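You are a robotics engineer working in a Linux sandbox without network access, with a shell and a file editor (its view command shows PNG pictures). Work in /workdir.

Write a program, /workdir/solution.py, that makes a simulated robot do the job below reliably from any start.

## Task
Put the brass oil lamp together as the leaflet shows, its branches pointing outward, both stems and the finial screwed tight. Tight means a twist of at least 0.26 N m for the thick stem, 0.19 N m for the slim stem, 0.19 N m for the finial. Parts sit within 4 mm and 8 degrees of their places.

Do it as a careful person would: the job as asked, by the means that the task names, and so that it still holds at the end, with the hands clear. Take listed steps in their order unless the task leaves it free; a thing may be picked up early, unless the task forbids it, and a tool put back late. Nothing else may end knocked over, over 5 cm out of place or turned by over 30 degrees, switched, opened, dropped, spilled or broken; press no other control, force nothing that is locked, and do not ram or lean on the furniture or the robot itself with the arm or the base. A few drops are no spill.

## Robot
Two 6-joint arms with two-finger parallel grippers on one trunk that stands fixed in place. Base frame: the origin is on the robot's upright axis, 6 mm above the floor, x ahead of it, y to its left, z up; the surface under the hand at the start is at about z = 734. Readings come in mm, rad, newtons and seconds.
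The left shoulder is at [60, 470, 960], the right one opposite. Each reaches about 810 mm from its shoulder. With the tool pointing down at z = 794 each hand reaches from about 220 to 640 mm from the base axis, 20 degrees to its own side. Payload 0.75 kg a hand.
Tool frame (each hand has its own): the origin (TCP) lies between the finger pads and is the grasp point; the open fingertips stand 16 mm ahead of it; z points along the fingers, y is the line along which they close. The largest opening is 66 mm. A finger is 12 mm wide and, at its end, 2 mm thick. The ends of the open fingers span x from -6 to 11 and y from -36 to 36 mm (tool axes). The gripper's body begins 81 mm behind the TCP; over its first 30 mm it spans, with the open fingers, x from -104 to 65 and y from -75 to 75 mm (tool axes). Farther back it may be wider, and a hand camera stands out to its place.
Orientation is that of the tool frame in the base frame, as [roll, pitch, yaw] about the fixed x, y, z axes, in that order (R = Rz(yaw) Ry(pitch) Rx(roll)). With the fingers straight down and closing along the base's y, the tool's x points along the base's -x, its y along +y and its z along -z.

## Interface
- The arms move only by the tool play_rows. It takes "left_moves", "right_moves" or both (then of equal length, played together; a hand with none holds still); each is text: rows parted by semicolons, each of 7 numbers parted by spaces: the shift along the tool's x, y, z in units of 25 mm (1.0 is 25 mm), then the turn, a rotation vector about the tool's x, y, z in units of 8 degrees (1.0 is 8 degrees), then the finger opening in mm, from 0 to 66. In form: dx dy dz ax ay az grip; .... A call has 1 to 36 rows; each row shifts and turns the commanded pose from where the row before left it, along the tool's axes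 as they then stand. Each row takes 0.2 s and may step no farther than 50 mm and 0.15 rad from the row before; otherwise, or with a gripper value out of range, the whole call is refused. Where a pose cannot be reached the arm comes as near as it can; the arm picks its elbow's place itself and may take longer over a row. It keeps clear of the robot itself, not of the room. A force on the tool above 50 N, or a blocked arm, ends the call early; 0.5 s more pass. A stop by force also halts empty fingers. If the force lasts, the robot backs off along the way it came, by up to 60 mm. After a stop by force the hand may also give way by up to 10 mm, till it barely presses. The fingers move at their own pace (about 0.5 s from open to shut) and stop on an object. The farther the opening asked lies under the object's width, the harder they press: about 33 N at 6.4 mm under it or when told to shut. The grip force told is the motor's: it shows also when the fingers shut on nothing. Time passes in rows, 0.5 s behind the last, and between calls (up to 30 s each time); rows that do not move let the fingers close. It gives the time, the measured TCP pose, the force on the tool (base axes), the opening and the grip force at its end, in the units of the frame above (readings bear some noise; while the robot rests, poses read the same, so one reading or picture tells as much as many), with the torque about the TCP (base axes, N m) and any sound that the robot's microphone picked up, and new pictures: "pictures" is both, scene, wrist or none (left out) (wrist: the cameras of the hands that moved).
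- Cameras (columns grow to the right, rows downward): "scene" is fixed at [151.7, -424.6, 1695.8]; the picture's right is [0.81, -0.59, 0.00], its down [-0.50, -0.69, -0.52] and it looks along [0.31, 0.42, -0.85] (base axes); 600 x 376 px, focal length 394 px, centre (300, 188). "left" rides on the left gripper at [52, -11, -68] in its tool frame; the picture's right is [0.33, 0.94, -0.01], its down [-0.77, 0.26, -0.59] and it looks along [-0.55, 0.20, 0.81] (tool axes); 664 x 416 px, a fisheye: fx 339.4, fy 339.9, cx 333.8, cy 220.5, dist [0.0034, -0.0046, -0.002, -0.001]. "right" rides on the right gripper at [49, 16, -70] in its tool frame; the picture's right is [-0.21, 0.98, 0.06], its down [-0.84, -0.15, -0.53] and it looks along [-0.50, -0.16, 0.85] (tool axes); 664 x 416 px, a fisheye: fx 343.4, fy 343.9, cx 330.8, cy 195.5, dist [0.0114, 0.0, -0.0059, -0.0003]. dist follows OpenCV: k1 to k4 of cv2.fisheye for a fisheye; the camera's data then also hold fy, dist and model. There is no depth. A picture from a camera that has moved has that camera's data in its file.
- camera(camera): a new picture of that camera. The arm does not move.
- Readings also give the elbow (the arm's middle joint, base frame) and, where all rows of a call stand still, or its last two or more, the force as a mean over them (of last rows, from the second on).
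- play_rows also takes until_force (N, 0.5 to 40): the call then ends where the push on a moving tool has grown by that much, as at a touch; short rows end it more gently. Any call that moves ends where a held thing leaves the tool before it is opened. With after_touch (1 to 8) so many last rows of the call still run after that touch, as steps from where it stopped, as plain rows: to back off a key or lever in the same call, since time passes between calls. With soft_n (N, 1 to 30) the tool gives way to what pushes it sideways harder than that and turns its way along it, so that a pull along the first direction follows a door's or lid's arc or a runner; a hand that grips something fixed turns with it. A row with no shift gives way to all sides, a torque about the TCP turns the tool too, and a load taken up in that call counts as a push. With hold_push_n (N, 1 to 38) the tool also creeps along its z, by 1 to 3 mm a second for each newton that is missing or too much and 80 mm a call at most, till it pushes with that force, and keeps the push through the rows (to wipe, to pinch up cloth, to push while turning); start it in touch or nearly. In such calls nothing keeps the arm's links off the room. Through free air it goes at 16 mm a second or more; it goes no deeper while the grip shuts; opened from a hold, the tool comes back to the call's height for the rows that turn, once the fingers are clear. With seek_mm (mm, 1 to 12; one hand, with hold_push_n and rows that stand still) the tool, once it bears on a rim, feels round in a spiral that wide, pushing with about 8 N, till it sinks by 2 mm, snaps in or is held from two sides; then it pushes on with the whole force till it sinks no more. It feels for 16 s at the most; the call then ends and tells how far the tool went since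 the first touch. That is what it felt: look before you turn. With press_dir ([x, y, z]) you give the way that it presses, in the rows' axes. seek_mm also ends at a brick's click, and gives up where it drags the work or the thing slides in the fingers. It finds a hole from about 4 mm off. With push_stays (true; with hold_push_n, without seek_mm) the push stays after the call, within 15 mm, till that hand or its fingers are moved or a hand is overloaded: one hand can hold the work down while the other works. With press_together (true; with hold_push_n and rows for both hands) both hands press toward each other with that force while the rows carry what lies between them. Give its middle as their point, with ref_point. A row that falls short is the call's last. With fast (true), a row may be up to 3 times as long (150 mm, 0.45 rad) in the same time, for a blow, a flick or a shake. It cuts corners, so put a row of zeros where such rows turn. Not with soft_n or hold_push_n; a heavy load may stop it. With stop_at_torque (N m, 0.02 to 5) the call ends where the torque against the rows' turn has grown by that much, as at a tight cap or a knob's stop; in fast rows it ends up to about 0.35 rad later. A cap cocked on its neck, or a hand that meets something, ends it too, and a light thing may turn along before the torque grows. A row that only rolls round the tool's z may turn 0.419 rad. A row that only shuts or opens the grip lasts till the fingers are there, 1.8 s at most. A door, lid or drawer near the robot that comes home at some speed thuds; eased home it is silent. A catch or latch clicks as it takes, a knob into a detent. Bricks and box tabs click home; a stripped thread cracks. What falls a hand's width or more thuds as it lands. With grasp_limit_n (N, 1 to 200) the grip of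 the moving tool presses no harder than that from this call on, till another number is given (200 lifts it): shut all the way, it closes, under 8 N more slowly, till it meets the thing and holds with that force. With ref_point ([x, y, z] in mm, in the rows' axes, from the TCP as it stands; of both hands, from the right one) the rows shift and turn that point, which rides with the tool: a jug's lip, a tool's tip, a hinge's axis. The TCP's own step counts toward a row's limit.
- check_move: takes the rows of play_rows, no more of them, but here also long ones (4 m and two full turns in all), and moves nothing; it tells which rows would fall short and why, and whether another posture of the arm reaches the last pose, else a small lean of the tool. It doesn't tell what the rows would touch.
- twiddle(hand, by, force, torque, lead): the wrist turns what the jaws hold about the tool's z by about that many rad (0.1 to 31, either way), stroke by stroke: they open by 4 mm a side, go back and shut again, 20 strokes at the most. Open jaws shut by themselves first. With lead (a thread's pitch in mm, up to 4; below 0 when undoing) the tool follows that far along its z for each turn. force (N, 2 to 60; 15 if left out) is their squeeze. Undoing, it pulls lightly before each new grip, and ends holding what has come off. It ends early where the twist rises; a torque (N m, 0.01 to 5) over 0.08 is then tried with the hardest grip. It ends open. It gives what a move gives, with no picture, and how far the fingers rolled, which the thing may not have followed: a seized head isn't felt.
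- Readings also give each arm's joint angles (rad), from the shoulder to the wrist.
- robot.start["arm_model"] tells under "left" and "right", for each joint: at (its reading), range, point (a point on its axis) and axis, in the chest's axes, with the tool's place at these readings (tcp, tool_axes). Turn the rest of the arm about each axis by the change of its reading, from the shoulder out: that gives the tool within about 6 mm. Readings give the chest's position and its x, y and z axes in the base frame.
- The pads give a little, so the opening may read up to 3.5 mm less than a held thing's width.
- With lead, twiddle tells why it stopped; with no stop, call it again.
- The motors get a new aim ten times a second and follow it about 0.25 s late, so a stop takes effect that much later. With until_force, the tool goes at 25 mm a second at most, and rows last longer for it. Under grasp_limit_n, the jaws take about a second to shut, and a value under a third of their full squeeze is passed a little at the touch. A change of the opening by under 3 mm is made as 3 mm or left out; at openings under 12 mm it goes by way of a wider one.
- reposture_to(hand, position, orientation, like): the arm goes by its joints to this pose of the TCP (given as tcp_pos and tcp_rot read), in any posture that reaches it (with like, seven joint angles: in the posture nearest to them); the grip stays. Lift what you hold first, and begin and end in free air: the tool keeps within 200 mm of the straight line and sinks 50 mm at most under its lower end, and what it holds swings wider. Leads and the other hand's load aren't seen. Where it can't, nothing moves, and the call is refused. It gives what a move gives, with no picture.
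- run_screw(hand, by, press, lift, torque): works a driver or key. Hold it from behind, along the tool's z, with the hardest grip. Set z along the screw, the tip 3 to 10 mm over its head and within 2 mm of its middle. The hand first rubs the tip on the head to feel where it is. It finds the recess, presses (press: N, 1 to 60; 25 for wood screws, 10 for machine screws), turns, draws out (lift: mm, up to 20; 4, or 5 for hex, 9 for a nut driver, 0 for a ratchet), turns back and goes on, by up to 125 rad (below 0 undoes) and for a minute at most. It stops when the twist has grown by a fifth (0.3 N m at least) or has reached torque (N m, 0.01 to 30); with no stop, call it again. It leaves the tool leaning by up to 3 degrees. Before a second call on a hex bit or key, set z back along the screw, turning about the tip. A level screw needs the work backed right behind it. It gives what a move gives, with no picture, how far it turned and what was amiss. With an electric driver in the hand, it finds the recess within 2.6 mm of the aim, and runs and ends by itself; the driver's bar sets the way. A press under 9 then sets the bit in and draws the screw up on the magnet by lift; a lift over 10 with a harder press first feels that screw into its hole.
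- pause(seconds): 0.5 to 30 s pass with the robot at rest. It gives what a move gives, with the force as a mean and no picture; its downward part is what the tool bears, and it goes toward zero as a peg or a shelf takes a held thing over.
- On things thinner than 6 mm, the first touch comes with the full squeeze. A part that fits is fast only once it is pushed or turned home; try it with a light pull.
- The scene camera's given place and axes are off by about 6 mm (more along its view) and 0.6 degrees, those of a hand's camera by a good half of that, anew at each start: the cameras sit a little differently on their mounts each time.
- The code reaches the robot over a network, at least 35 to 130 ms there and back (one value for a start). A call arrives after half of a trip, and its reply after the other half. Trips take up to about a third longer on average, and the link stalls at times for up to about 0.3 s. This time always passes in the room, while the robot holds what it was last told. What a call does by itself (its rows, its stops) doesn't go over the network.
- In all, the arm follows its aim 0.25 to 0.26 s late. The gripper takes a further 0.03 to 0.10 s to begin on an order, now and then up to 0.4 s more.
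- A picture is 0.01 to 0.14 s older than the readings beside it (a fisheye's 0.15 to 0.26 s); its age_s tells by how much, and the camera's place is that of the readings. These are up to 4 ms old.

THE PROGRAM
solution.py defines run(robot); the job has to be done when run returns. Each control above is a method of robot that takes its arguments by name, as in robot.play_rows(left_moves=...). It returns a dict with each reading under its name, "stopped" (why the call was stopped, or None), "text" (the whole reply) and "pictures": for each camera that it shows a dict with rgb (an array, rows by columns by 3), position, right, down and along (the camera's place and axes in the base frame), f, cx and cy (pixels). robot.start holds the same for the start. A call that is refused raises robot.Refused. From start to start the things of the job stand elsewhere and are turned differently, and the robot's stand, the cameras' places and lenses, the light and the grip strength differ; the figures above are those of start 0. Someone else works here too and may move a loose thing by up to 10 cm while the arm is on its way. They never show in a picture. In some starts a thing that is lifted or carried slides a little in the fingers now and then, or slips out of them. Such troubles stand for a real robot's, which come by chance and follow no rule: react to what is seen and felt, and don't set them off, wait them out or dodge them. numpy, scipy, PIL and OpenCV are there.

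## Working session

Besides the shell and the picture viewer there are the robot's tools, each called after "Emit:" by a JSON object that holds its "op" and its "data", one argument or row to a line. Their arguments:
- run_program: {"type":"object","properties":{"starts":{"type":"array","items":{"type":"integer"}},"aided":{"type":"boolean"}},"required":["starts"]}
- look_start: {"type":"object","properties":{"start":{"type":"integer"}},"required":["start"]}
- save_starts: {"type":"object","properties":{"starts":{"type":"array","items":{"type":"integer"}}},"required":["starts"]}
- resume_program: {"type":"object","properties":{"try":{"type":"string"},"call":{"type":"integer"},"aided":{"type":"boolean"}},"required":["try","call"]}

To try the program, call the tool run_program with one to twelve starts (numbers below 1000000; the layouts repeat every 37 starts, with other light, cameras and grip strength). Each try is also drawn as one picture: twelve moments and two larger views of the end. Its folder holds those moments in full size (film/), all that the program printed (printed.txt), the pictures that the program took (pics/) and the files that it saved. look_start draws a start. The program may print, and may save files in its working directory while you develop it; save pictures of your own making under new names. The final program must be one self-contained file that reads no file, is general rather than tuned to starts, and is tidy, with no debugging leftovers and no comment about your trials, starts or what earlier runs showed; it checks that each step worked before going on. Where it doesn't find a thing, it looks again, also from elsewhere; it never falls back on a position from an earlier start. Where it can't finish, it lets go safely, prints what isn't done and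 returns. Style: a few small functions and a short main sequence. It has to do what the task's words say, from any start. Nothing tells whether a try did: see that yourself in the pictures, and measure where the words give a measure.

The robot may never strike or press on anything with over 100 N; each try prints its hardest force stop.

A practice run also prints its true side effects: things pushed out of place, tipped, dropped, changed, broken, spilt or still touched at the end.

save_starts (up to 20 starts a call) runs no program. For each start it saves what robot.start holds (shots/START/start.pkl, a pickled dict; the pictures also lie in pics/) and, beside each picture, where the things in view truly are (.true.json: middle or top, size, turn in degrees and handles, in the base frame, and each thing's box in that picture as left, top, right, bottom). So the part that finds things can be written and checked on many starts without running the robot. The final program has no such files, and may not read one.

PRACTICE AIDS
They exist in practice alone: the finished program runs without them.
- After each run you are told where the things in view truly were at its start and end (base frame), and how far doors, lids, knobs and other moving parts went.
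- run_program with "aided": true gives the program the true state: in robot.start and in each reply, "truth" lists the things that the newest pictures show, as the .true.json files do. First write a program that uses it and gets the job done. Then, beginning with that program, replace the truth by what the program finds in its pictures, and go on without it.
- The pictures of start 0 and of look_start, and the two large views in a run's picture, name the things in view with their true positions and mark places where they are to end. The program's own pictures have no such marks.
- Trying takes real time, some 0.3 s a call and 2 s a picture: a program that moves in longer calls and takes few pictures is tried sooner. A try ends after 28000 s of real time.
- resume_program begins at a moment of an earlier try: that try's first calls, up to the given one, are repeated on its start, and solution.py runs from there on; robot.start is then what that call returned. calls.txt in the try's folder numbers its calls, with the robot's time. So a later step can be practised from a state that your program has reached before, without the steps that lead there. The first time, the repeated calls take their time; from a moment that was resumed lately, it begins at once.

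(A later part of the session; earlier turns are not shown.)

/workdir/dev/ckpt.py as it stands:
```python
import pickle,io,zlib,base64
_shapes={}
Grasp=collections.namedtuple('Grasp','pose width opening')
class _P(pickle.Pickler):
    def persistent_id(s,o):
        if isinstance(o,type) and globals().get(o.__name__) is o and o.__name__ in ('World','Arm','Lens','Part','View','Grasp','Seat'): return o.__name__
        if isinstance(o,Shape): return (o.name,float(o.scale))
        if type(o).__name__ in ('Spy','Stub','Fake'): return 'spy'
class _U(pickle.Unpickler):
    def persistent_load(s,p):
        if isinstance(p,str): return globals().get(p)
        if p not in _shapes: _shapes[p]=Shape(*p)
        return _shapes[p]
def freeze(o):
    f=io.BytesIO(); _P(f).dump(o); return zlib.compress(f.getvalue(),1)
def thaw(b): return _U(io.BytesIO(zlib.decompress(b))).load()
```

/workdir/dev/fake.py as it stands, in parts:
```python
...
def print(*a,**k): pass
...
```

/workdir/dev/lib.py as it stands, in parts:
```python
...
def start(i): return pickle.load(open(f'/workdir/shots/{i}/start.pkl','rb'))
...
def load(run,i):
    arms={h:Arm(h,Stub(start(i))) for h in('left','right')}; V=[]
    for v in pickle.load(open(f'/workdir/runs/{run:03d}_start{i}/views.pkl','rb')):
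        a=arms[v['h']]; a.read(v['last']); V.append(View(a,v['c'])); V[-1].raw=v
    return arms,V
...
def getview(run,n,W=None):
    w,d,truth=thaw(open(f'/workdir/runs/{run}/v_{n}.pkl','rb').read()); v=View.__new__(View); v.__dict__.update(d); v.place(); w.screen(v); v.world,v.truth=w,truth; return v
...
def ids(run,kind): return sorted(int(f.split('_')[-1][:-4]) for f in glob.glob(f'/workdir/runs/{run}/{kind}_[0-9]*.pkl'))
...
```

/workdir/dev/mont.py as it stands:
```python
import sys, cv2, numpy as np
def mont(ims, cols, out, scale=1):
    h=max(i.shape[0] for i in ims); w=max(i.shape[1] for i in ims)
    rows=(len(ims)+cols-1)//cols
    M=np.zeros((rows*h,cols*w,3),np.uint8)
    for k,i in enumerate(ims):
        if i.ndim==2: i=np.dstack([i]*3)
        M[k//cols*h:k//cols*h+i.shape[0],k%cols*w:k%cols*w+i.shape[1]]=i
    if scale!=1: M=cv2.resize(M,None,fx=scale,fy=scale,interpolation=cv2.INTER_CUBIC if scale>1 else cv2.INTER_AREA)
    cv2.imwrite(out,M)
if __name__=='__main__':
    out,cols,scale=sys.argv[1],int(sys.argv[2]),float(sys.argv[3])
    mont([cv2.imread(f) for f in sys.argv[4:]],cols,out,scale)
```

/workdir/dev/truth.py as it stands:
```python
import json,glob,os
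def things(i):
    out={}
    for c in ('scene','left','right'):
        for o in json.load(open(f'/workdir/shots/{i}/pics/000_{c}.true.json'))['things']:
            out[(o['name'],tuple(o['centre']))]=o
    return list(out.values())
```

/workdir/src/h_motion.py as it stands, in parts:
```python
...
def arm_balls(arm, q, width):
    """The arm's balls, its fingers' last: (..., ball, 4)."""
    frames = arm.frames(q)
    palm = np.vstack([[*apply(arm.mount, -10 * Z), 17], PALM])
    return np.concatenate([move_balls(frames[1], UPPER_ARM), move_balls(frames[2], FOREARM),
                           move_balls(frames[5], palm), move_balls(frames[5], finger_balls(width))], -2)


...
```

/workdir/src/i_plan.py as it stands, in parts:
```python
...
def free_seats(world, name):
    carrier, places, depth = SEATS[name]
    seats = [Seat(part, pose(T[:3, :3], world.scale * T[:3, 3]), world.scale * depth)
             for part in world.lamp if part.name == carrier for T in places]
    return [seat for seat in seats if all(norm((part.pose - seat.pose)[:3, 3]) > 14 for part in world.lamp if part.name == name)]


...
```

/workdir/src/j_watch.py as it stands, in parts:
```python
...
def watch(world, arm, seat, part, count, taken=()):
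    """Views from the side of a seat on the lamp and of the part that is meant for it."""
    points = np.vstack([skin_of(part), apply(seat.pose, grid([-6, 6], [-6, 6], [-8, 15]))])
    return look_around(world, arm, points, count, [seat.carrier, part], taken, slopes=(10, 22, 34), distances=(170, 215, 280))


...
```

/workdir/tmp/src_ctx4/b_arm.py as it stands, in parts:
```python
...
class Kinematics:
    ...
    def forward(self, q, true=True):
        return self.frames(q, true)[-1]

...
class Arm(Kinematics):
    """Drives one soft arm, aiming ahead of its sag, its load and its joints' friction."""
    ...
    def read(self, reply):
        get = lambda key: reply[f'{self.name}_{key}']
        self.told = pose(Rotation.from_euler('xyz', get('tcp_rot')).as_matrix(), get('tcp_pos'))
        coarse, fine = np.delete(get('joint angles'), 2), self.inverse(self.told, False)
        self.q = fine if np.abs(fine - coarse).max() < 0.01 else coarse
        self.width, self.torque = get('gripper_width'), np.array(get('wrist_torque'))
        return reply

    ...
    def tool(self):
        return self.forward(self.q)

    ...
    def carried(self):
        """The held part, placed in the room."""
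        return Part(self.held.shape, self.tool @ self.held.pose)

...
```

```bash
cd /workdir && grep -vE "confirm|creep" runs/028_start0/printed.txt | cut -c1-330 | head -42; python3 - <<'E'
import pickle
s=pickle.load(open('shots/0/start.pkl','rb')); print(s['arm_model']['right'])
E
```

```text
== 842 branch t=1384 real=0
853   seize left <slim stem [378.6  86.4 923.8] tilt 0.5> width 26.3 26.0 tool z [ 0.    0.01 -1.  ] at [-0.  0. 58.]
863   turned 0.88 0.7102761538838491
882   seize right <branch [ 589.1 -302.9  755. ] tilt 90.8> width 11.9 11.5 tool z [-0.01  0.05 -1.  ] at [73. 11. -2.]
903   seize left <branch [ 428.2 -136.4  864. ] tilt 53.0> width 7.9 7.7 tool z [ 0.73 -0.32 -0.6 ] at [27.  0. 20.]
917   in hand [-0.82 -0.35 -0.02  0.   -0.01  0.  ] off [ 1.12 -0.36 45.08 -0.    0.01] like 0.86 lamp [381.86  89.94 733.49]
925   sunk [-0.83 -0.77 17.35]
929   in hand [ 0.38  0.05  0.17 -0.    0.    0.  ] off [ 1.94 -0.99 17.3   0.    0.  ] like 0.94 lamp [381.88  90.   733.54]
937   in hand [-0.65  0.17  1.5  -0.01  0.05 -0.01] off [ 2.3  -1.44 -2.56 -0.01 -0.04] like 0.94 lamp [381.34  90.48 733.72]
948   accept branch [ 2.19 -1.98  0.94  0.03  0.04 -0.03] 0.94 lamp [381.19  90.85 733.94]
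== 948 cup t=1580 real=217
967   seize right <cup [ 453.3 -211.6  762.2] tilt 0.0> width 43.6 45.1 tool z [ 0. -0. -1.] at [ 1. -2. 33.]
979   in hand [-1.21  0.5  -0.76  0.01  0.03  0.01] off [ 3.63  1.62 28.22  0.02  0.02] like 0.96 lamp [381.72  89.53 734.34]
988   sunk [-0.07 -0.36 -1.02]
992   in hand [ 0.19 -0.24  0.58  0.   -0.01 -0.02] off [-0.17 -0.   -0.61 -0.   -0.01] like 0.88 lamp [381.25  89.43 734.36]
1002   accept cup [ 0.59 -0.69 -0.7   0.01  0.   -0.  ] 0.88 lamp [381.14  88.36 733.93]
== 1002 cup t=1670 real=312
1021   seize right <cup [ 362.  -232.   762.4] tilt 0.0> width 43.9 45.1 tool z [ 0.2  -0.28 -0.94] at [-0.  0. 33.]
1032   in hand [ 0.43 -0.27 -0.78 -0.01 -0.01 -0.  ] off [-1.33  0.9  25.4  -0.   -0.01] like 0.89 lamp [381.26  89.34 734.07]
1042   sunk [-0.49 -0.63 -1.18]
1046   in hand [-0.67  0.33  0.46 -0.    0.03 -0.  ] off [ 0.76  1.01 -0.48  0.03 -0.  ] like 0.85 lamp [381.58  89.82 734.29]
1055   accept cup [ 0.09  0.17 -0.43 -0.01  0.02 -0.  ] 0.76 lamp [381.88  89.48 733.4 ]
== 1055 cup t=1757 real=412
1075   seize right <cup [ 526.9 -145.5  762.8] tilt 0.0> width 43.6 45.1 tool z [ 0.76 -0.13 -0.64] at [-4.  1. 32.]
1086   in hand [-0.03 -0.27 -0.22  0.   -0.01 -0.02] off [-0.16 -0.92 26.4  -0.01 -0.01] like 0.87 lamp [381.23  88.77 733.66]
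1096   sunk [ 0.34 -0.82 -1.64]
1100   in hand [ 0.03  0.41  0.32 -0.    0.01  0.  ] off [-0.66 -0.02 -0.44 -0.02  0.01] like 0.95 lamp [380.74  88.53 733.69]
1109   accept cup [ 0.62 -0.65 -0.   -0.02 -0.01 -0.  ] 0.74 lamp [382.18  88.35 733.58]
== 1109 cup t=1839 real=514
1128   seize right <cup [ 591.9 -181.8  763.2] tilt 0.0> width 44.6 45.1 tool z [ 0.87 -0.01 -0.5 ] at [-5.  0. 31.]
1139   in hand [-1.04 -0.41  1.17  0.    0.01 -0.01] off [ 1.58 -5.12 28.82 -0.01  0.01] like 0.95 lamp [383.7   88.45 733.8 ]
1145   sunk [ 0.13  0.54 -1.15]
1149   in hand [ 0.39  0.7  -0.22 -0.    0.01  0.  ] off [-0.02  0.61  0.09  0.01  0.  ] like 0.96 lamp [383.76  88.08 734.1 ]
1158   accept cup [ 1.9  -1.33 -0.13  0.02  0.01  0.  ] 0.8 lamp [382.76  88.4  734.33]
== 1158 spouted dish t=1918 real=602
1177   seize left <spouted dish [578.8 331.8 756. ] tilt 0.0> width 27.4 27.3 tool z [-0. -0. -1.] at [-1. -2. 24.]
1190   in hand [-0.62  0.16  0.58  0.01  0.01  0.01] off [ 0.37  1.82 44.24  0.01  0.  ] like 0.88 lamp [379.7   90.37 730.78]
1203   sunk [-0.96 -0.04 -2.76]
1207   in hand [-0.09 -0.05 -0.69 -0.01  0.01  0.  ] off [-0.4  -0.97 -2.32  0.01 -0.  ] like 0.00 lamp [380.79  89.54 731.05]
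  >> 1212 play_rows right hand out of reach, approached as far as the arm can: row 9 (row 9: the arm would meet the robot's body; short by 28.0 mm and 0.087 rad) | stops so far: 1, the hardest at 50 N | stopped in row 10 (right hand): the force on the tool passed its li
spouted dish: stopped in row 10 (right hand): the force on the tool passed its limit at 50 N (the readings are from after the stop) (hand on the robot's body); the commanded pose is now the measured one; trying again
   at 1212 ['mount', 'accept', 'watch', 'look_around', 'look', 'go', 'follow', 'play']
{'at': [0.92886, 0.39462, 0.0, 1.1287, 0.0014, 1.64148, 0.91996], 'range': [[-3.05433, 3.05433], [-1.81514, 1.22173], [0.0, 0.0], [0.03491, 3.10669], [-3.05433, 3.05433], [-1.8326, 2.19911], [-3.05433, 3.05433]], 'point': [[60.0, -470.0, -48.1], [60.0, -470.0, 0.0], [60.0, -470.0, 0.0], [162.0, -333.6, 254.0], [281.6, -173.6, 263.5], [341.4, -93.6, 268.3], [339.8, -95.4, 163.6]], 'axis': [[0.0, 0.0, 1.0], [-0.8009, 0.5988, 0.0], [0.0, 0.0, 0.0], [-0.8009, 0.5988, 0.0], [0.5981, 0.8, 0.0474], [-0.801, 0.5987, 0.0014], [-0.015, -0.0178, -0.9997]], 'slides': [False, False, False, False, False, False, False], 'tcp': [338.5, -97.1, 68.6], 'tool_axes': [[-0.9999, -0.0081, 0.0144], [-0.0084, 0.9998, -0.0176], [-0.0142, -0.0178, -0.9997]]}
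```

View /workdir/runs/028_start0/film.png

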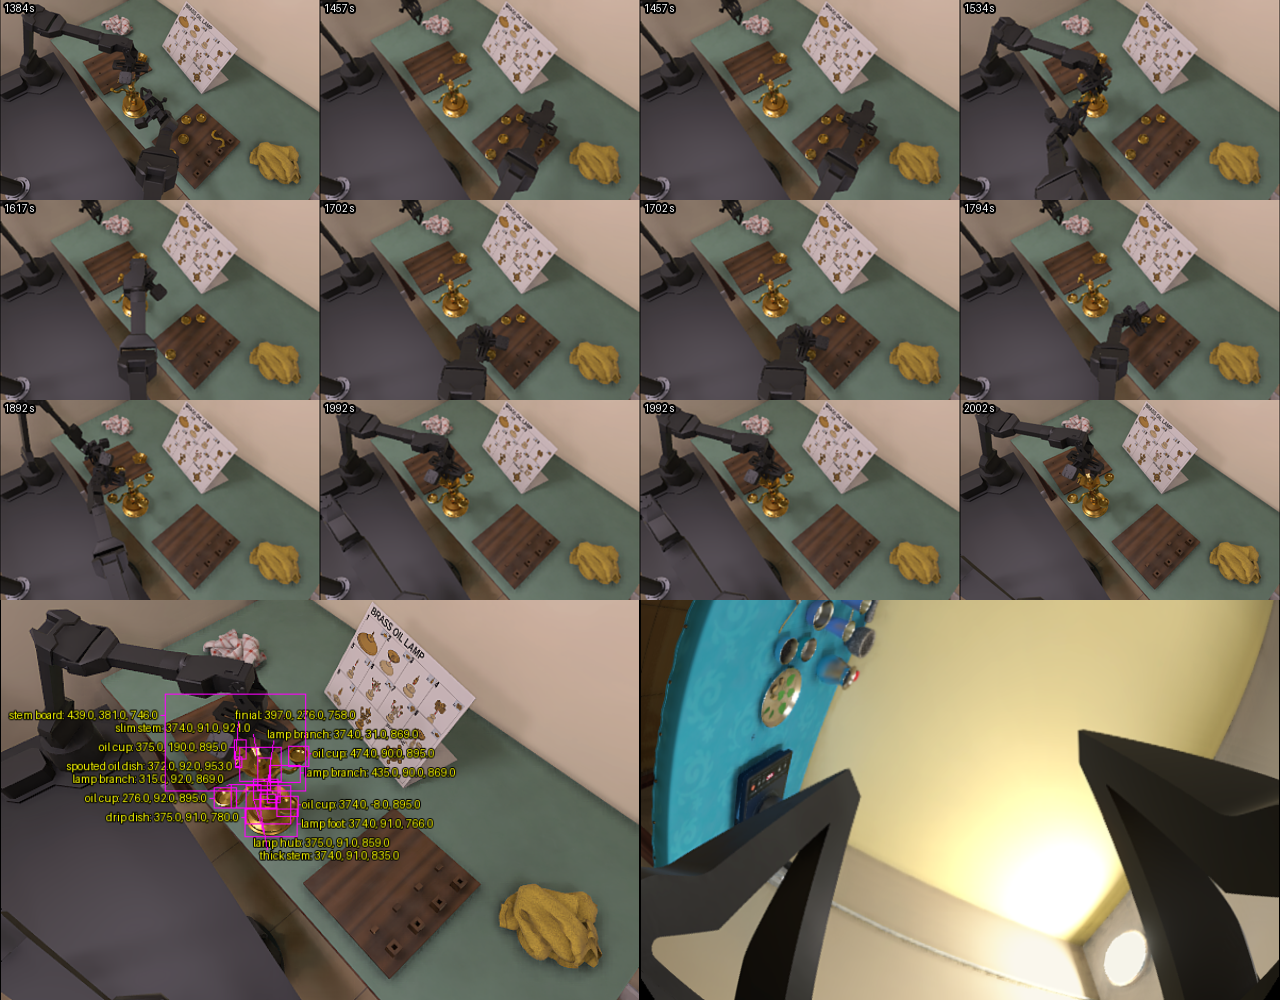

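```bash
cd /workdir/dev && cat > t.py <<'E'
from lib import *
ims=[]
for n in ids('028_start0','v')[-6:]:
    v=getview('028_start0',n); print(n,v.arm.name,v.q,v.eye,v.tool[:3,3]); ims.append(v.rgb[...,::-1])
W=thaw(open('../runs/028_start0/t_1212.pkl','rb').read()); a=W.arms[1]; print(a.q,a.tool,arm_balls(a,a.q,66)[:26])
for i in range(12):
    p=start(i)['pictures']['scene']; print(i,np.round(p['position'])); ims.append(p['rgb'][...,::-1])
mont(ims,4,'../tmp/a.png',.6)
E
python3 t.py
```

```text
1168 left [ 0.24  0.77  1.14  0.06  1.25 -1.88] [593.4  377.51 901.88] [578.64 329.56 832.65]
1183 right [0.58 0.71 1.28 1.54 1.33 1.3 ] [ 457.44  -46.7  1047.97] [418.72  -0.33 996.53]
1188 right [ 1.64  0.2   1.14  1.8   1.34 -0.56] [-109.92  -84.63 1326.14] [-162.64  -35.82 1360.85]
1190 left [ 0.85  0.5   1.01  0.05  1.67 -1.88] [ 420.92  120.12 1084.11] [ 381.29   89.8  1014.93]
1205 right [ 1.64  0.2   1.15  1.8   1.34 -0.56] [-110.02  -84.74 1326.24] [-162.73  -36.02 1361.05]
1207 left [ 0.85  0.49  1.17  0.06  1.51 -1.88] [ 418.71  120.13 1036.99] [378.72  89.37 967.94]
[ 1.86  0.28  0.84  1.51  1.66 -0.23] [[   0.32    0.11   -0.94 -247.02]
 [  -0.73   -0.61   -0.31 -138.86]
 [  -0.61    0.79   -0.11 1341.87]
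 [   0.      0.      0.      1.  ]] [[  60.08 -467.86  960.07   90.  ]
 [  52.13 -441.22 1056.13   46.  ]
 [  47.36 -425.24 1113.77   46.  ]
 [  42.59 -409.26 1171.4    46.  ]
 [  37.82 -393.27 1229.04   46.  ]
 [  19.49 -333.25 1231.7    52.  ]
 [   3.82 -281.79 1258.28   30.  ]
 [  -6.62 -247.48 1276.     30.  ]
 [ -17.07 -213.18 1293.72   30.  ]
 [ -27.51 -178.87 1311.44   30.  ]
 [ -37.96 -144.57 1329.16   30.  ]
 [ -48.4  -110.26 1346.88   30.  ]
 [-160.58 -160.8  1332.44   17.  ]
 [-170.58  -74.69 1304.67   21.  ]
 [-168.42  -86.84 1320.41   21.  ]
 [-166.26  -98.99 1336.15   21.  ]
 [-164.1  -111.14 1351.89   21.  ]
 [-161.94 -123.29 1367.62   21.  ]
 [-159.78 -135.44 1383.36   21.  ]
 [-157.62 -147.59 1399.1    21.  ]
 [-145.29  -94.83 1361.89   30.  ]
 [-164.34  -41.07 1406.02   30.  ]
 [-148.55  -62.51 1387.29   20.  ]
 [-100.97  -90.03 1359.51   42.  ]
 [ -58.57  -75.86 1364.63   42.  ]
 [-258.11 -162.78 1368.13    1.  ]]
0 [ 152. -425. 1696.]
1 [ 278. -867. 1394.]
2 [ 206. -782. 1541.]
3 [  -47. -1020.  2222.]
4 [ -831. -1260.  2204.]
5 [ 436. -821. 1434.]
6 [ 122. -849. 1395.]
7 [-560. -710. 2068.]
8 [  73. -762. 1649.]
9 [ 166. -870. 1460.]
10 [ 505. -742. 1530.]
11 [ 323.  619. 1745.]
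```

View /workdir/tmp/a.png

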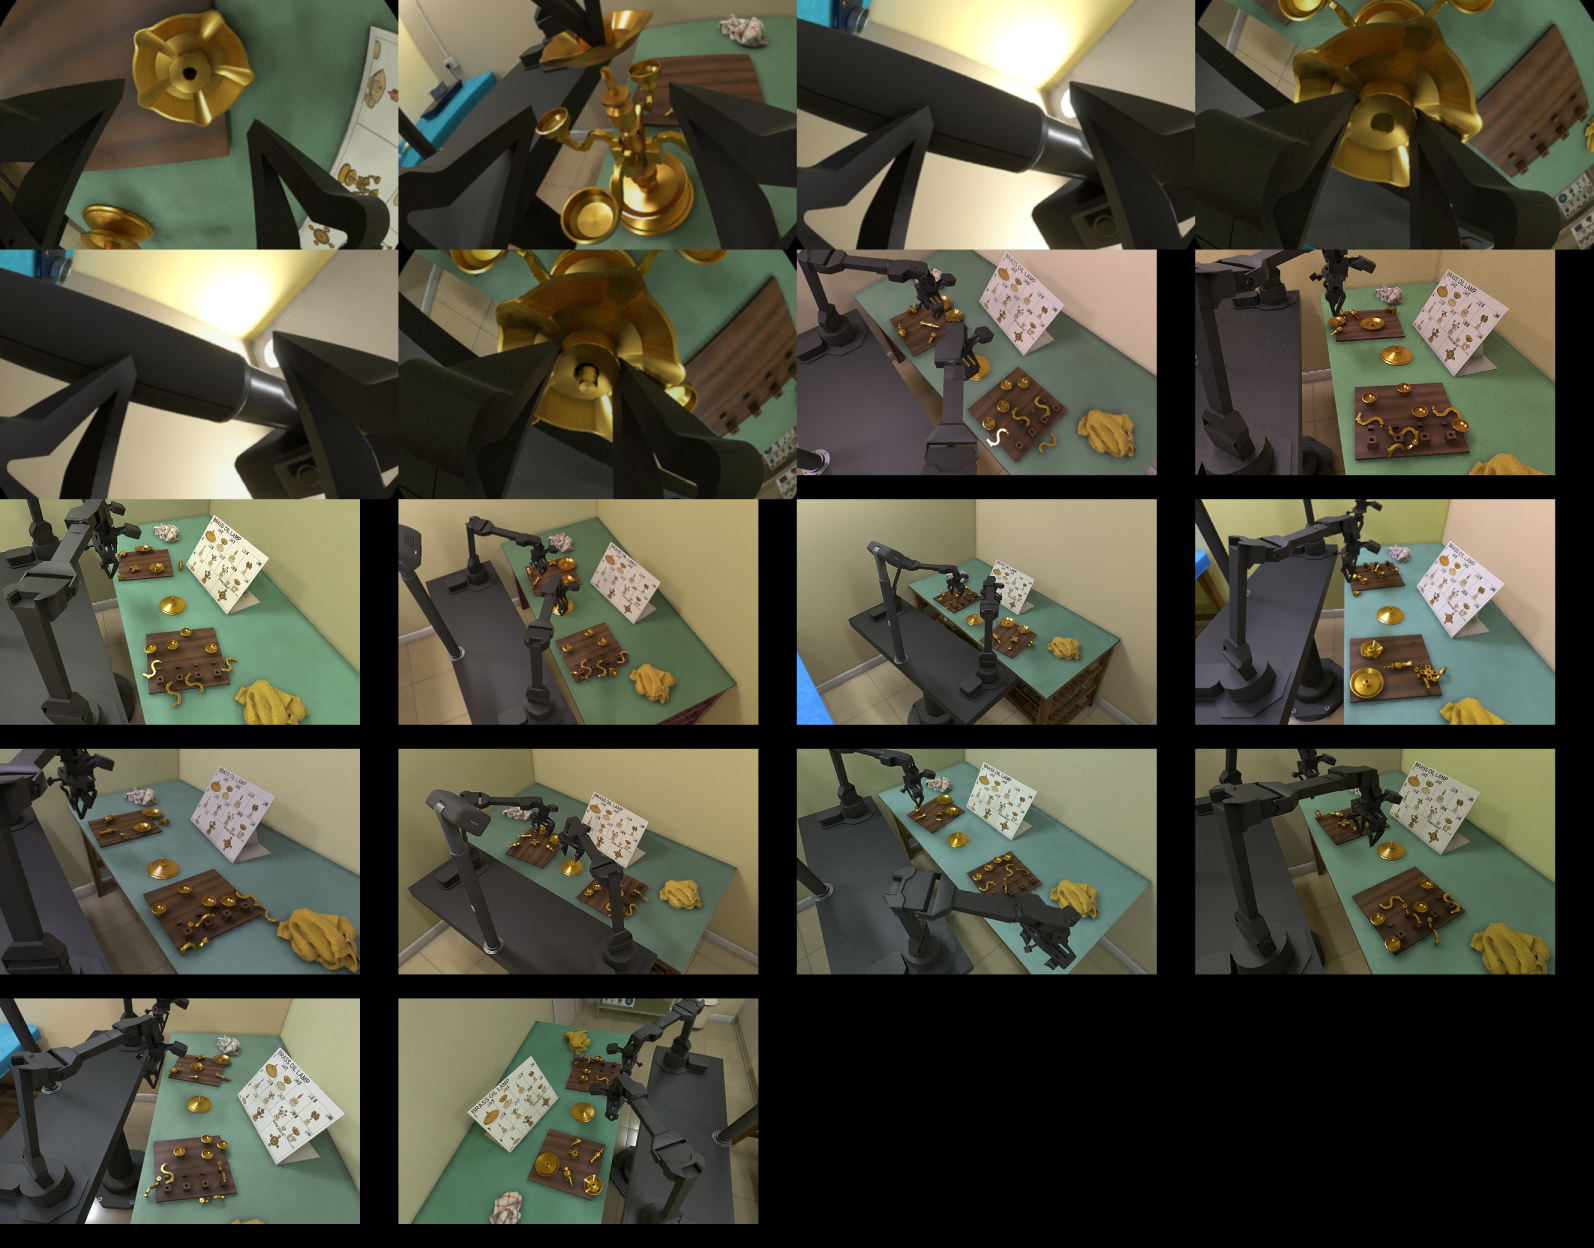

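```bash
cd /workdir/dev && sed -n 1182,1190p ../runs/028_start0/calls.txt; cat > t.py <<'E'
from lib import *
v=getview('028_start0',1183); W=v.world; l,r=W.arms
class Stop(Exception): pass
def go(s,*w):
    print(s.q); [print(x,s.forward(x)[:3,3]) for x in w]; pickle.dump(w,open('../tmp/w.pkl','wb')); raise Stop
Arm.go=go
try: watch(W,r,free_seats(W,'spouted dish')[0],l.carried(),1,[v])
except Stop: pass
E
python3 t.py
```

```text
1182 1966.1 s pause
1183 1966.1 s camera
1184 1974.2 s play_rows
1185 1978.2 s play_rows
1186 1979.0 s play_rows
1187 1980.1 s pause
1188 1980.1 s camera
1189 1981.2 s pause
1190 1981.3 s camera
[0.58 0.71 1.28 1.54 1.33 1.3 ]
[ 0.23  0.25  1.38 -0.14  1.54  0.75] [ 487.91 -402.82 1023.94]
[ 1.75  0.18  1.14  1.89  1.32 -0.56] [-201.53  -68.88 1385.3 ]
[ 1.5   0.76  1.42 -1.73  1.41 -0.78] [286.63  65.84 973.76]
```

```bash
cd /workdir && wc -l src/*.py && cat src/a_math.py src/b_arm.py
```

```text
  103 src/a_math.py
  203 src/b_arm.py
  195 src/c_shapes.py
  121 src/d_view.py
   85 src/e_calibrate.py
  156 src/f_find.py
  112 src/g_world.py
  126 src/h_motion.py
  244 src/i_plan.py
  129 src/j_watch.py
  111 src/k_hands.py
  209 src/l_lamp.py
 1794 total
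import collections
import copy
import functools

import cv2
import numpy as np
from scipy import ndimage
from scipy.linalg import block_diag
from scipy.spatial.distance import cdist
from scipy.spatial.transform import Rotation

# ---------------------------------------------------------------- geometry (mm, rad)

X, Y, Z = np.eye(3)
inv = np.linalg.inv


class Trouble(Exception):
    """A step did not go as planned."""


def dot(a, b):
    return np.einsum('...i,...i', a, b)


def norm(v):
    return np.sqrt(dot(v, v))


def unit(v):
    v = np.asarray(v, float)
    return v / (norm(v)[..., None] + 1e-12)


def pose(rotation=np.eye(3), at=(0, 0, 0)):
    rotation, at = np.asarray(rotation), np.asarray(at)
    T = np.zeros(np.broadcast_shapes(rotation.shape[:-2], at.shape[:-1]) + (4, 4))
    T[..., :3, :3], T[..., :3, 3], T[..., 3, 3] = rotation, at, 1
    return T


def shift(by):
    return pose(at=by)


def turn(axis, angle):
    """Poses turned about the coordinate axis 0, 1 or 2."""
    T = pose(at=np.zeros(np.shape(angle) + (3,)))
    i, j = (axis + 1) % 3, (axis + 2) % 3
    T[..., i, i] = T[..., j, j] = np.cos(angle)
    T[..., j, i], T[..., i, j] = np.sin(angle), -np.sin(angle)
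    return T


def from_twist(v):
    v = np.array(v, float)
    return pose(Rotation.from_rotvec(v[..., 3:]).as_matrix(), v[..., :3])


def to_twist(T):
    return np.concatenate([T[..., :3, 3], Rotation.from_matrix(T[..., :3, :3]).as_rotvec()], -1)


def frame(at, z, y):
    """Poses with the given z axis and a y axis as near to y as can be."""
    z = unit(z)
    x = unit(np.cross(y, z))
    return pose(np.stack(np.broadcast_arrays(x, np.cross(z, x), z), -1), at)


def apply(T, points):
    """Points (n, 3) moved by one pose or by each of many."""
    points = np.asarray(points, float)
    if points.ndim == 1:
        return T[..., :3, :3] @ points + T[..., :3, 3]
    return points @ np.swapaxes(T[..., :3, :3], -1, -2) + T[..., None, :3, 3]


def between(A, B, step, angle=0.09):
    """Poses on the straight way from A (left out) to B."""
    v = to_twist(inv(A) @ B)
    n = int(np.ceil(max(norm(v[:3]) / step, norm(v[3:]) / angle, 1e-6)))
    return A @ from_twist(np.arange(1, n + 1)[:, None] / n * v)


def grid(*axes):
    return np.stack(np.meshgrid(*axes, indexing='ij'), -1).reshape(-1, len(axes))


def circle(n):
    return np.arange(n) * 2 * np.pi / n


def cheapest(found):
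    return min(found, key=lambda pair: pair[0])[1]


def spread_out(points, count):
    """Some of the points, far from each other, the first of them near their middle."""
    chosen = [points[norm(points - points.mean(0)).argmin()]]
    while len(chosen) < count:
        chosen.append(points[norm(points[:, None] - chosen).min(1).argmax()])
    return np.array(chosen)
# ---------------------------------------------------------------- the arms

JOINT_AXES = (2, 1, 1, 2, 1, 2)
LINKS = ((0, 0, 0), (0, 0, 0), (59.55, 0, 300), (0, 0, 200), (0, 0, 100), (0, 0, 199.7))
JOINT_LOW = np.array([-1.75, -1.0, 0.36, -2.3, 0.2, -2.95])
JOINT_HIGH = np.array([1.75, 1.19, 2.7, 2.3, 2.14, 2.95])
PARK = np.array([0, 0, 1.7, 0, 1.4, 0])
OPEN = 66
PLAY = np.array([3.5, 10, 6, 2, 2, 5]) * 1e-3
SOFTNESS = 1e-3 / np.array([100, 265, 227, 70, 70, 10])
SAG = np.array([0, 2.7, 2.1, 8, 8, 30]) * 1e-6
LINK_WEIGHTS = ((1, (20, 0, 200), 7.8), (2, (0, 0, 120), 3.9), (3, (0, 0, 50), 3.9),
                (4, (0, 0, 50), 2.0), (5, (-10, 0, -100), 5.9))


class Kinematics:
    """One arm's links, with the errors of its joint readings, base and camera mount."""

    def __init__(self, name):
        self.name = name
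        side = -1 if name == 'left' else 1
        self.signs = np.array([side, 1, 1, side, 1, side])
        self.shoulder = np.array([60, -470 * side, 960.0])
        self.set_errors(np.zeros(18))

    def set_errors(self, errors):
        self.errors = errors
        self.base = shift(self.shoulder) @ from_twist(errors[12:])

    def frames(self, q, true=True):
        T = self.base if true else shift(self.shoulder)
        q = (q + self.errors[:6] * true) * self.signs
        out = []
        for k in range(6):
            step = turn(JOINT_AXES[k], q[..., k])
            step[..., :3, 3] = LINKS[k]
            T = T @ step
            out.append(T)
        return out

    def forward(self, q, true=True):
        return self.frames(q, true)[-1]

    def inverse(self, T, true=True):
        """Joint readings for tool poses; NaN beyond the reach."""
        T = inv(self.base if true else shift(self.shoulder)) @ T
        wrist = T[..., :3, 3] - LINKS[5][2] * T[..., :3, 2]
        upper, lower, crook = np.hypot(59.55, 300), 300, np.arctan2(59.55, 300)
        with np.errstate(invalid='ignore'):
            bend = np.arccos((norm(wrist) ** 2 - upper ** 2 - lower ** 2) / (2 * upper * lower))
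        yaw = np.arctan2(wrist[..., 1], wrist[..., 0])
        lift = np.arccos(wrist[..., 2] / norm(wrist)) - crook
        lift = lift - np.arctan2(lower * np.sin(bend), upper + lower * np.cos(bend))
        M = turn(1, -lift - bend - crook) @ turn(2, -yaw) @ T
        twist, pitch = np.arctan2(M[..., 1, 2], M[..., 0, 2]), np.arccos(np.clip(M[..., 2, 2], -1, 1))
        M = turn(1, -pitch) @ turn(2, -twist) @ M
        q = np.stack([yaw, lift, bend + crook, twist, pitch, np.arctan2(M[..., 1, 0], M[..., 0, 0])], -1)
        return q * self.signs - self.errors[:6] * true

    def jacobian(self, q, link=5, point=(0, 0, 0)):
        """Shift and turn of a point on a link for each joint's turn: (..., joint, 6)."""
        frames = self.frames(q)
        at = apply(frames[link], point)
        rows = []
        for k, T in enumerate(frames):
            axis = T[..., :3, JOINT_AXES[k]] * self.signs[k] * (k <= link)
            rows.append(np.concatenate([np.cross(axis, at - T[..., :3, 3]), axis], -1))
        return np.stack(rows, -2)


def in_range(q, slack=0):
    return ((q > JOINT_LOW - slack) & (q < JOINT_HIGH + slack)).all(-1)


class Arm(Kinematics):
    """Drives one soft arm, aiming ahead of its sag, its load and its joints' friction."""

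    def __init__(self, name, robot):
        super().__init__(name)
        self.robot = robot
        self.read(robot.start)
        picture = robot.start['pictures'][name]
        self.lens, self.told_mount = Lens(picture), inv(self.told) @ camera_pose(picture)
        self.grip, self.held, self.grasp = OPEN, None, None
        self.lean = np.zeros(6)
        self.relax()

    def read(self, reply):
        get = lambda key: reply[f'{self.name}_{key}']
        self.told = pose(Rotation.from_euler('xyz', get('tcp_rot')).as_matrix(), get('tcp_pos'))
        coarse, fine = np.delete(get('joint angles'), 2), self.inverse(self.told, False)
        self.q = fine if np.abs(fine - coarse).max() < 0.01 else coarse
        self.width, self.torque = get('gripper_width'), np.array(get('wrist_torque'))
        return reply

    @property
    def tool(self):
        return self.forward(self.q)

    @property
    def mount(self):
        return self.told_mount @ from_twist(self.errors[6:12])

    def carried(self):
        """The held part, placed in the room."""
        return Part(self.held.shape, self.tool @ self.held.pose)

    def lead(self, q, push=0.0):
        """How far the joints' aim has to lie from q for the arm to stay there and push down."""
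        weight = sum(w * self.jacobian(q, link, at)[..., 2] for link, at, w in LINK_WEIGHTS)
        load = self.held.shape.weight if self.held else 0
        return SAG * weight + SOFTNESS * self.jacobian(q)[..., 2] * (load - push)

    def relax(self):
        """In free air the readings show where the aim is."""
        self.goal = self.q
        self.aim = self.q + self.lead(self.q) + PLAY * self.lean

    def play(self, aims, **options):
        poses = self.forward(np.vstack([self.aim, aims]), False)
        poses = np.concatenate([poses[:1], *(between(A, B, 48, 0.145) for A, B in zip(poses, poses[1:]))])
        steps = to_twist(inv(poses[:-1]) @ poses[1:]) / np.repeat([25, np.radians(8)], 3)
        rows = [' '.join(f'{v:.5f}' for v in (*step, self.grip)) for step in steps]
        self.aim = aims[-1]
        for first in range(0, len(rows), 36):
            moves = {self.name + '_moves': ';'.join(rows[first:first + 36])}
            reply = self.read(self.robot.play_rows(**moves, **options))
            if reply['stopped']:
                self.goal = self.aim = self.q
                raise Trouble(reply['stopped'])

    def follow(self, path, push=0.0, free=True, rest=1, **options):
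        path = np.array(path)
        aims = path + self.lead(path, np.reshape(push, (-1, 1)))
        for aim, q in zip(aims, path):
            self.lean = np.clip(self.lean + (q - self.goal) / 0.0015, -1, 1)
            self.goal = q
            aim += PLAY * self.lean
        self.play(np.vstack([aims] + [aims[-1]] * rest), **options)
        if free:
            self.relax()

    def go(self, *waypoints):
        path, last = [], self.goal
        for q in waypoints:
            probe = self.forward(np.linspace(last, q, 13))
            steps = to_twist(inv(probe[:-1]) @ probe[1:])
            count = 12 * max(norm(steps[:, :3]).max() / 35, norm(steps[:, 3:]).max() / 0.115)
            path.extend(np.linspace(last, q, int(count) + 2)[1:])
            last = q
        self.follow(path)

    def slide(self, T, step=15, **options):
        path = self.inverse(between(self.forward(self.goal), T, step))
        if np.isnan(path).any():
            raise Trouble('out of reach')
        self.follow(path, **options)

    def jaws(self, width, **options):
        self.grip = width
        self.play(np.array([self.aim] * 2), **options)

    def picture(self):
        self.read(self.robot.pause(seconds=0.5))
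        return View(self, self.robot.camera(camera=self.name)['pictures'][self.name])

    def creep(self, T, point=(0, 0, 0), step=2.5):
        """Goes on to T in short steps; the wrist keeps a point of the tool on its line."""
        start, target = apply(self.tool, point), apply(T, point)
        way = -Z if abs(unit(target - start)[2]) > 0.93 else T[:3, 2]
        count = max(1, int(round((target - start) @ way / step)))
        trace = []  # DEV
        for left in range(count, 0, -1):
            miss = target - apply(self.tool, point)
            trace.append(-miss)  # DEV
            goal = self.inverse(shift(way * (miss @ way) / left) @ self.forward(self.goal))
            if np.isnan(goal).any():
                raise Trouble('out of reach')
            across = np.eye(3) - np.outer(way, way)
            levers = across @ self.jacobian(self.q, point=point)[3:5, :3].T
            gain = max(0.45, 0.9 - 0.2 * (count - left))
            goal[3:5] += gain * np.linalg.solve(levers.T @ levers + 1000 * np.eye(2), levers.T @ miss)
            self.lean[np.abs(goal - self.goal) < 2e-4] = 0
            self.follow([goal], free=False, rest=0)
        debug('   creep', ' '.join('%.1f,%.1f,%.1f' % tuple(e) for e in trace[-1:] + [apply(self.tool, point) - target]))  # DEV

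    def sink(self, depth, push):
        """Lowers the tool by a depth or till it is held up, and then lets what is under it bear its load and a push."""
        for _ in range(count := int(max(depth, 0) / 4) + 1):
            self.slide(shift(-depth / count * Z) @ self.forward(self.goal), free=False, rest=0)
            if (self.tool - self.forward(self.goal))[2, 3] > 4:
                break
        self.follow([self.goal], self.held.shape.weight + push, free=False)

    @property
    def roll(self):
        return self.goal[5] * self.signs[5]

    def twist(self, angle, push=0.0, free=False, rest=0):
        """Rolls the tool about its z, and tells the torque against that."""
        turned = self.goal + [0, 0, 0, 0, 0, angle * self.signs[5]]
        self.follow(np.linspace(self.goal, turned, int(abs(angle) / 0.11) + 2)[1:], push, free, rest)
        return -self.torque @ self.told[:3, 2]
```

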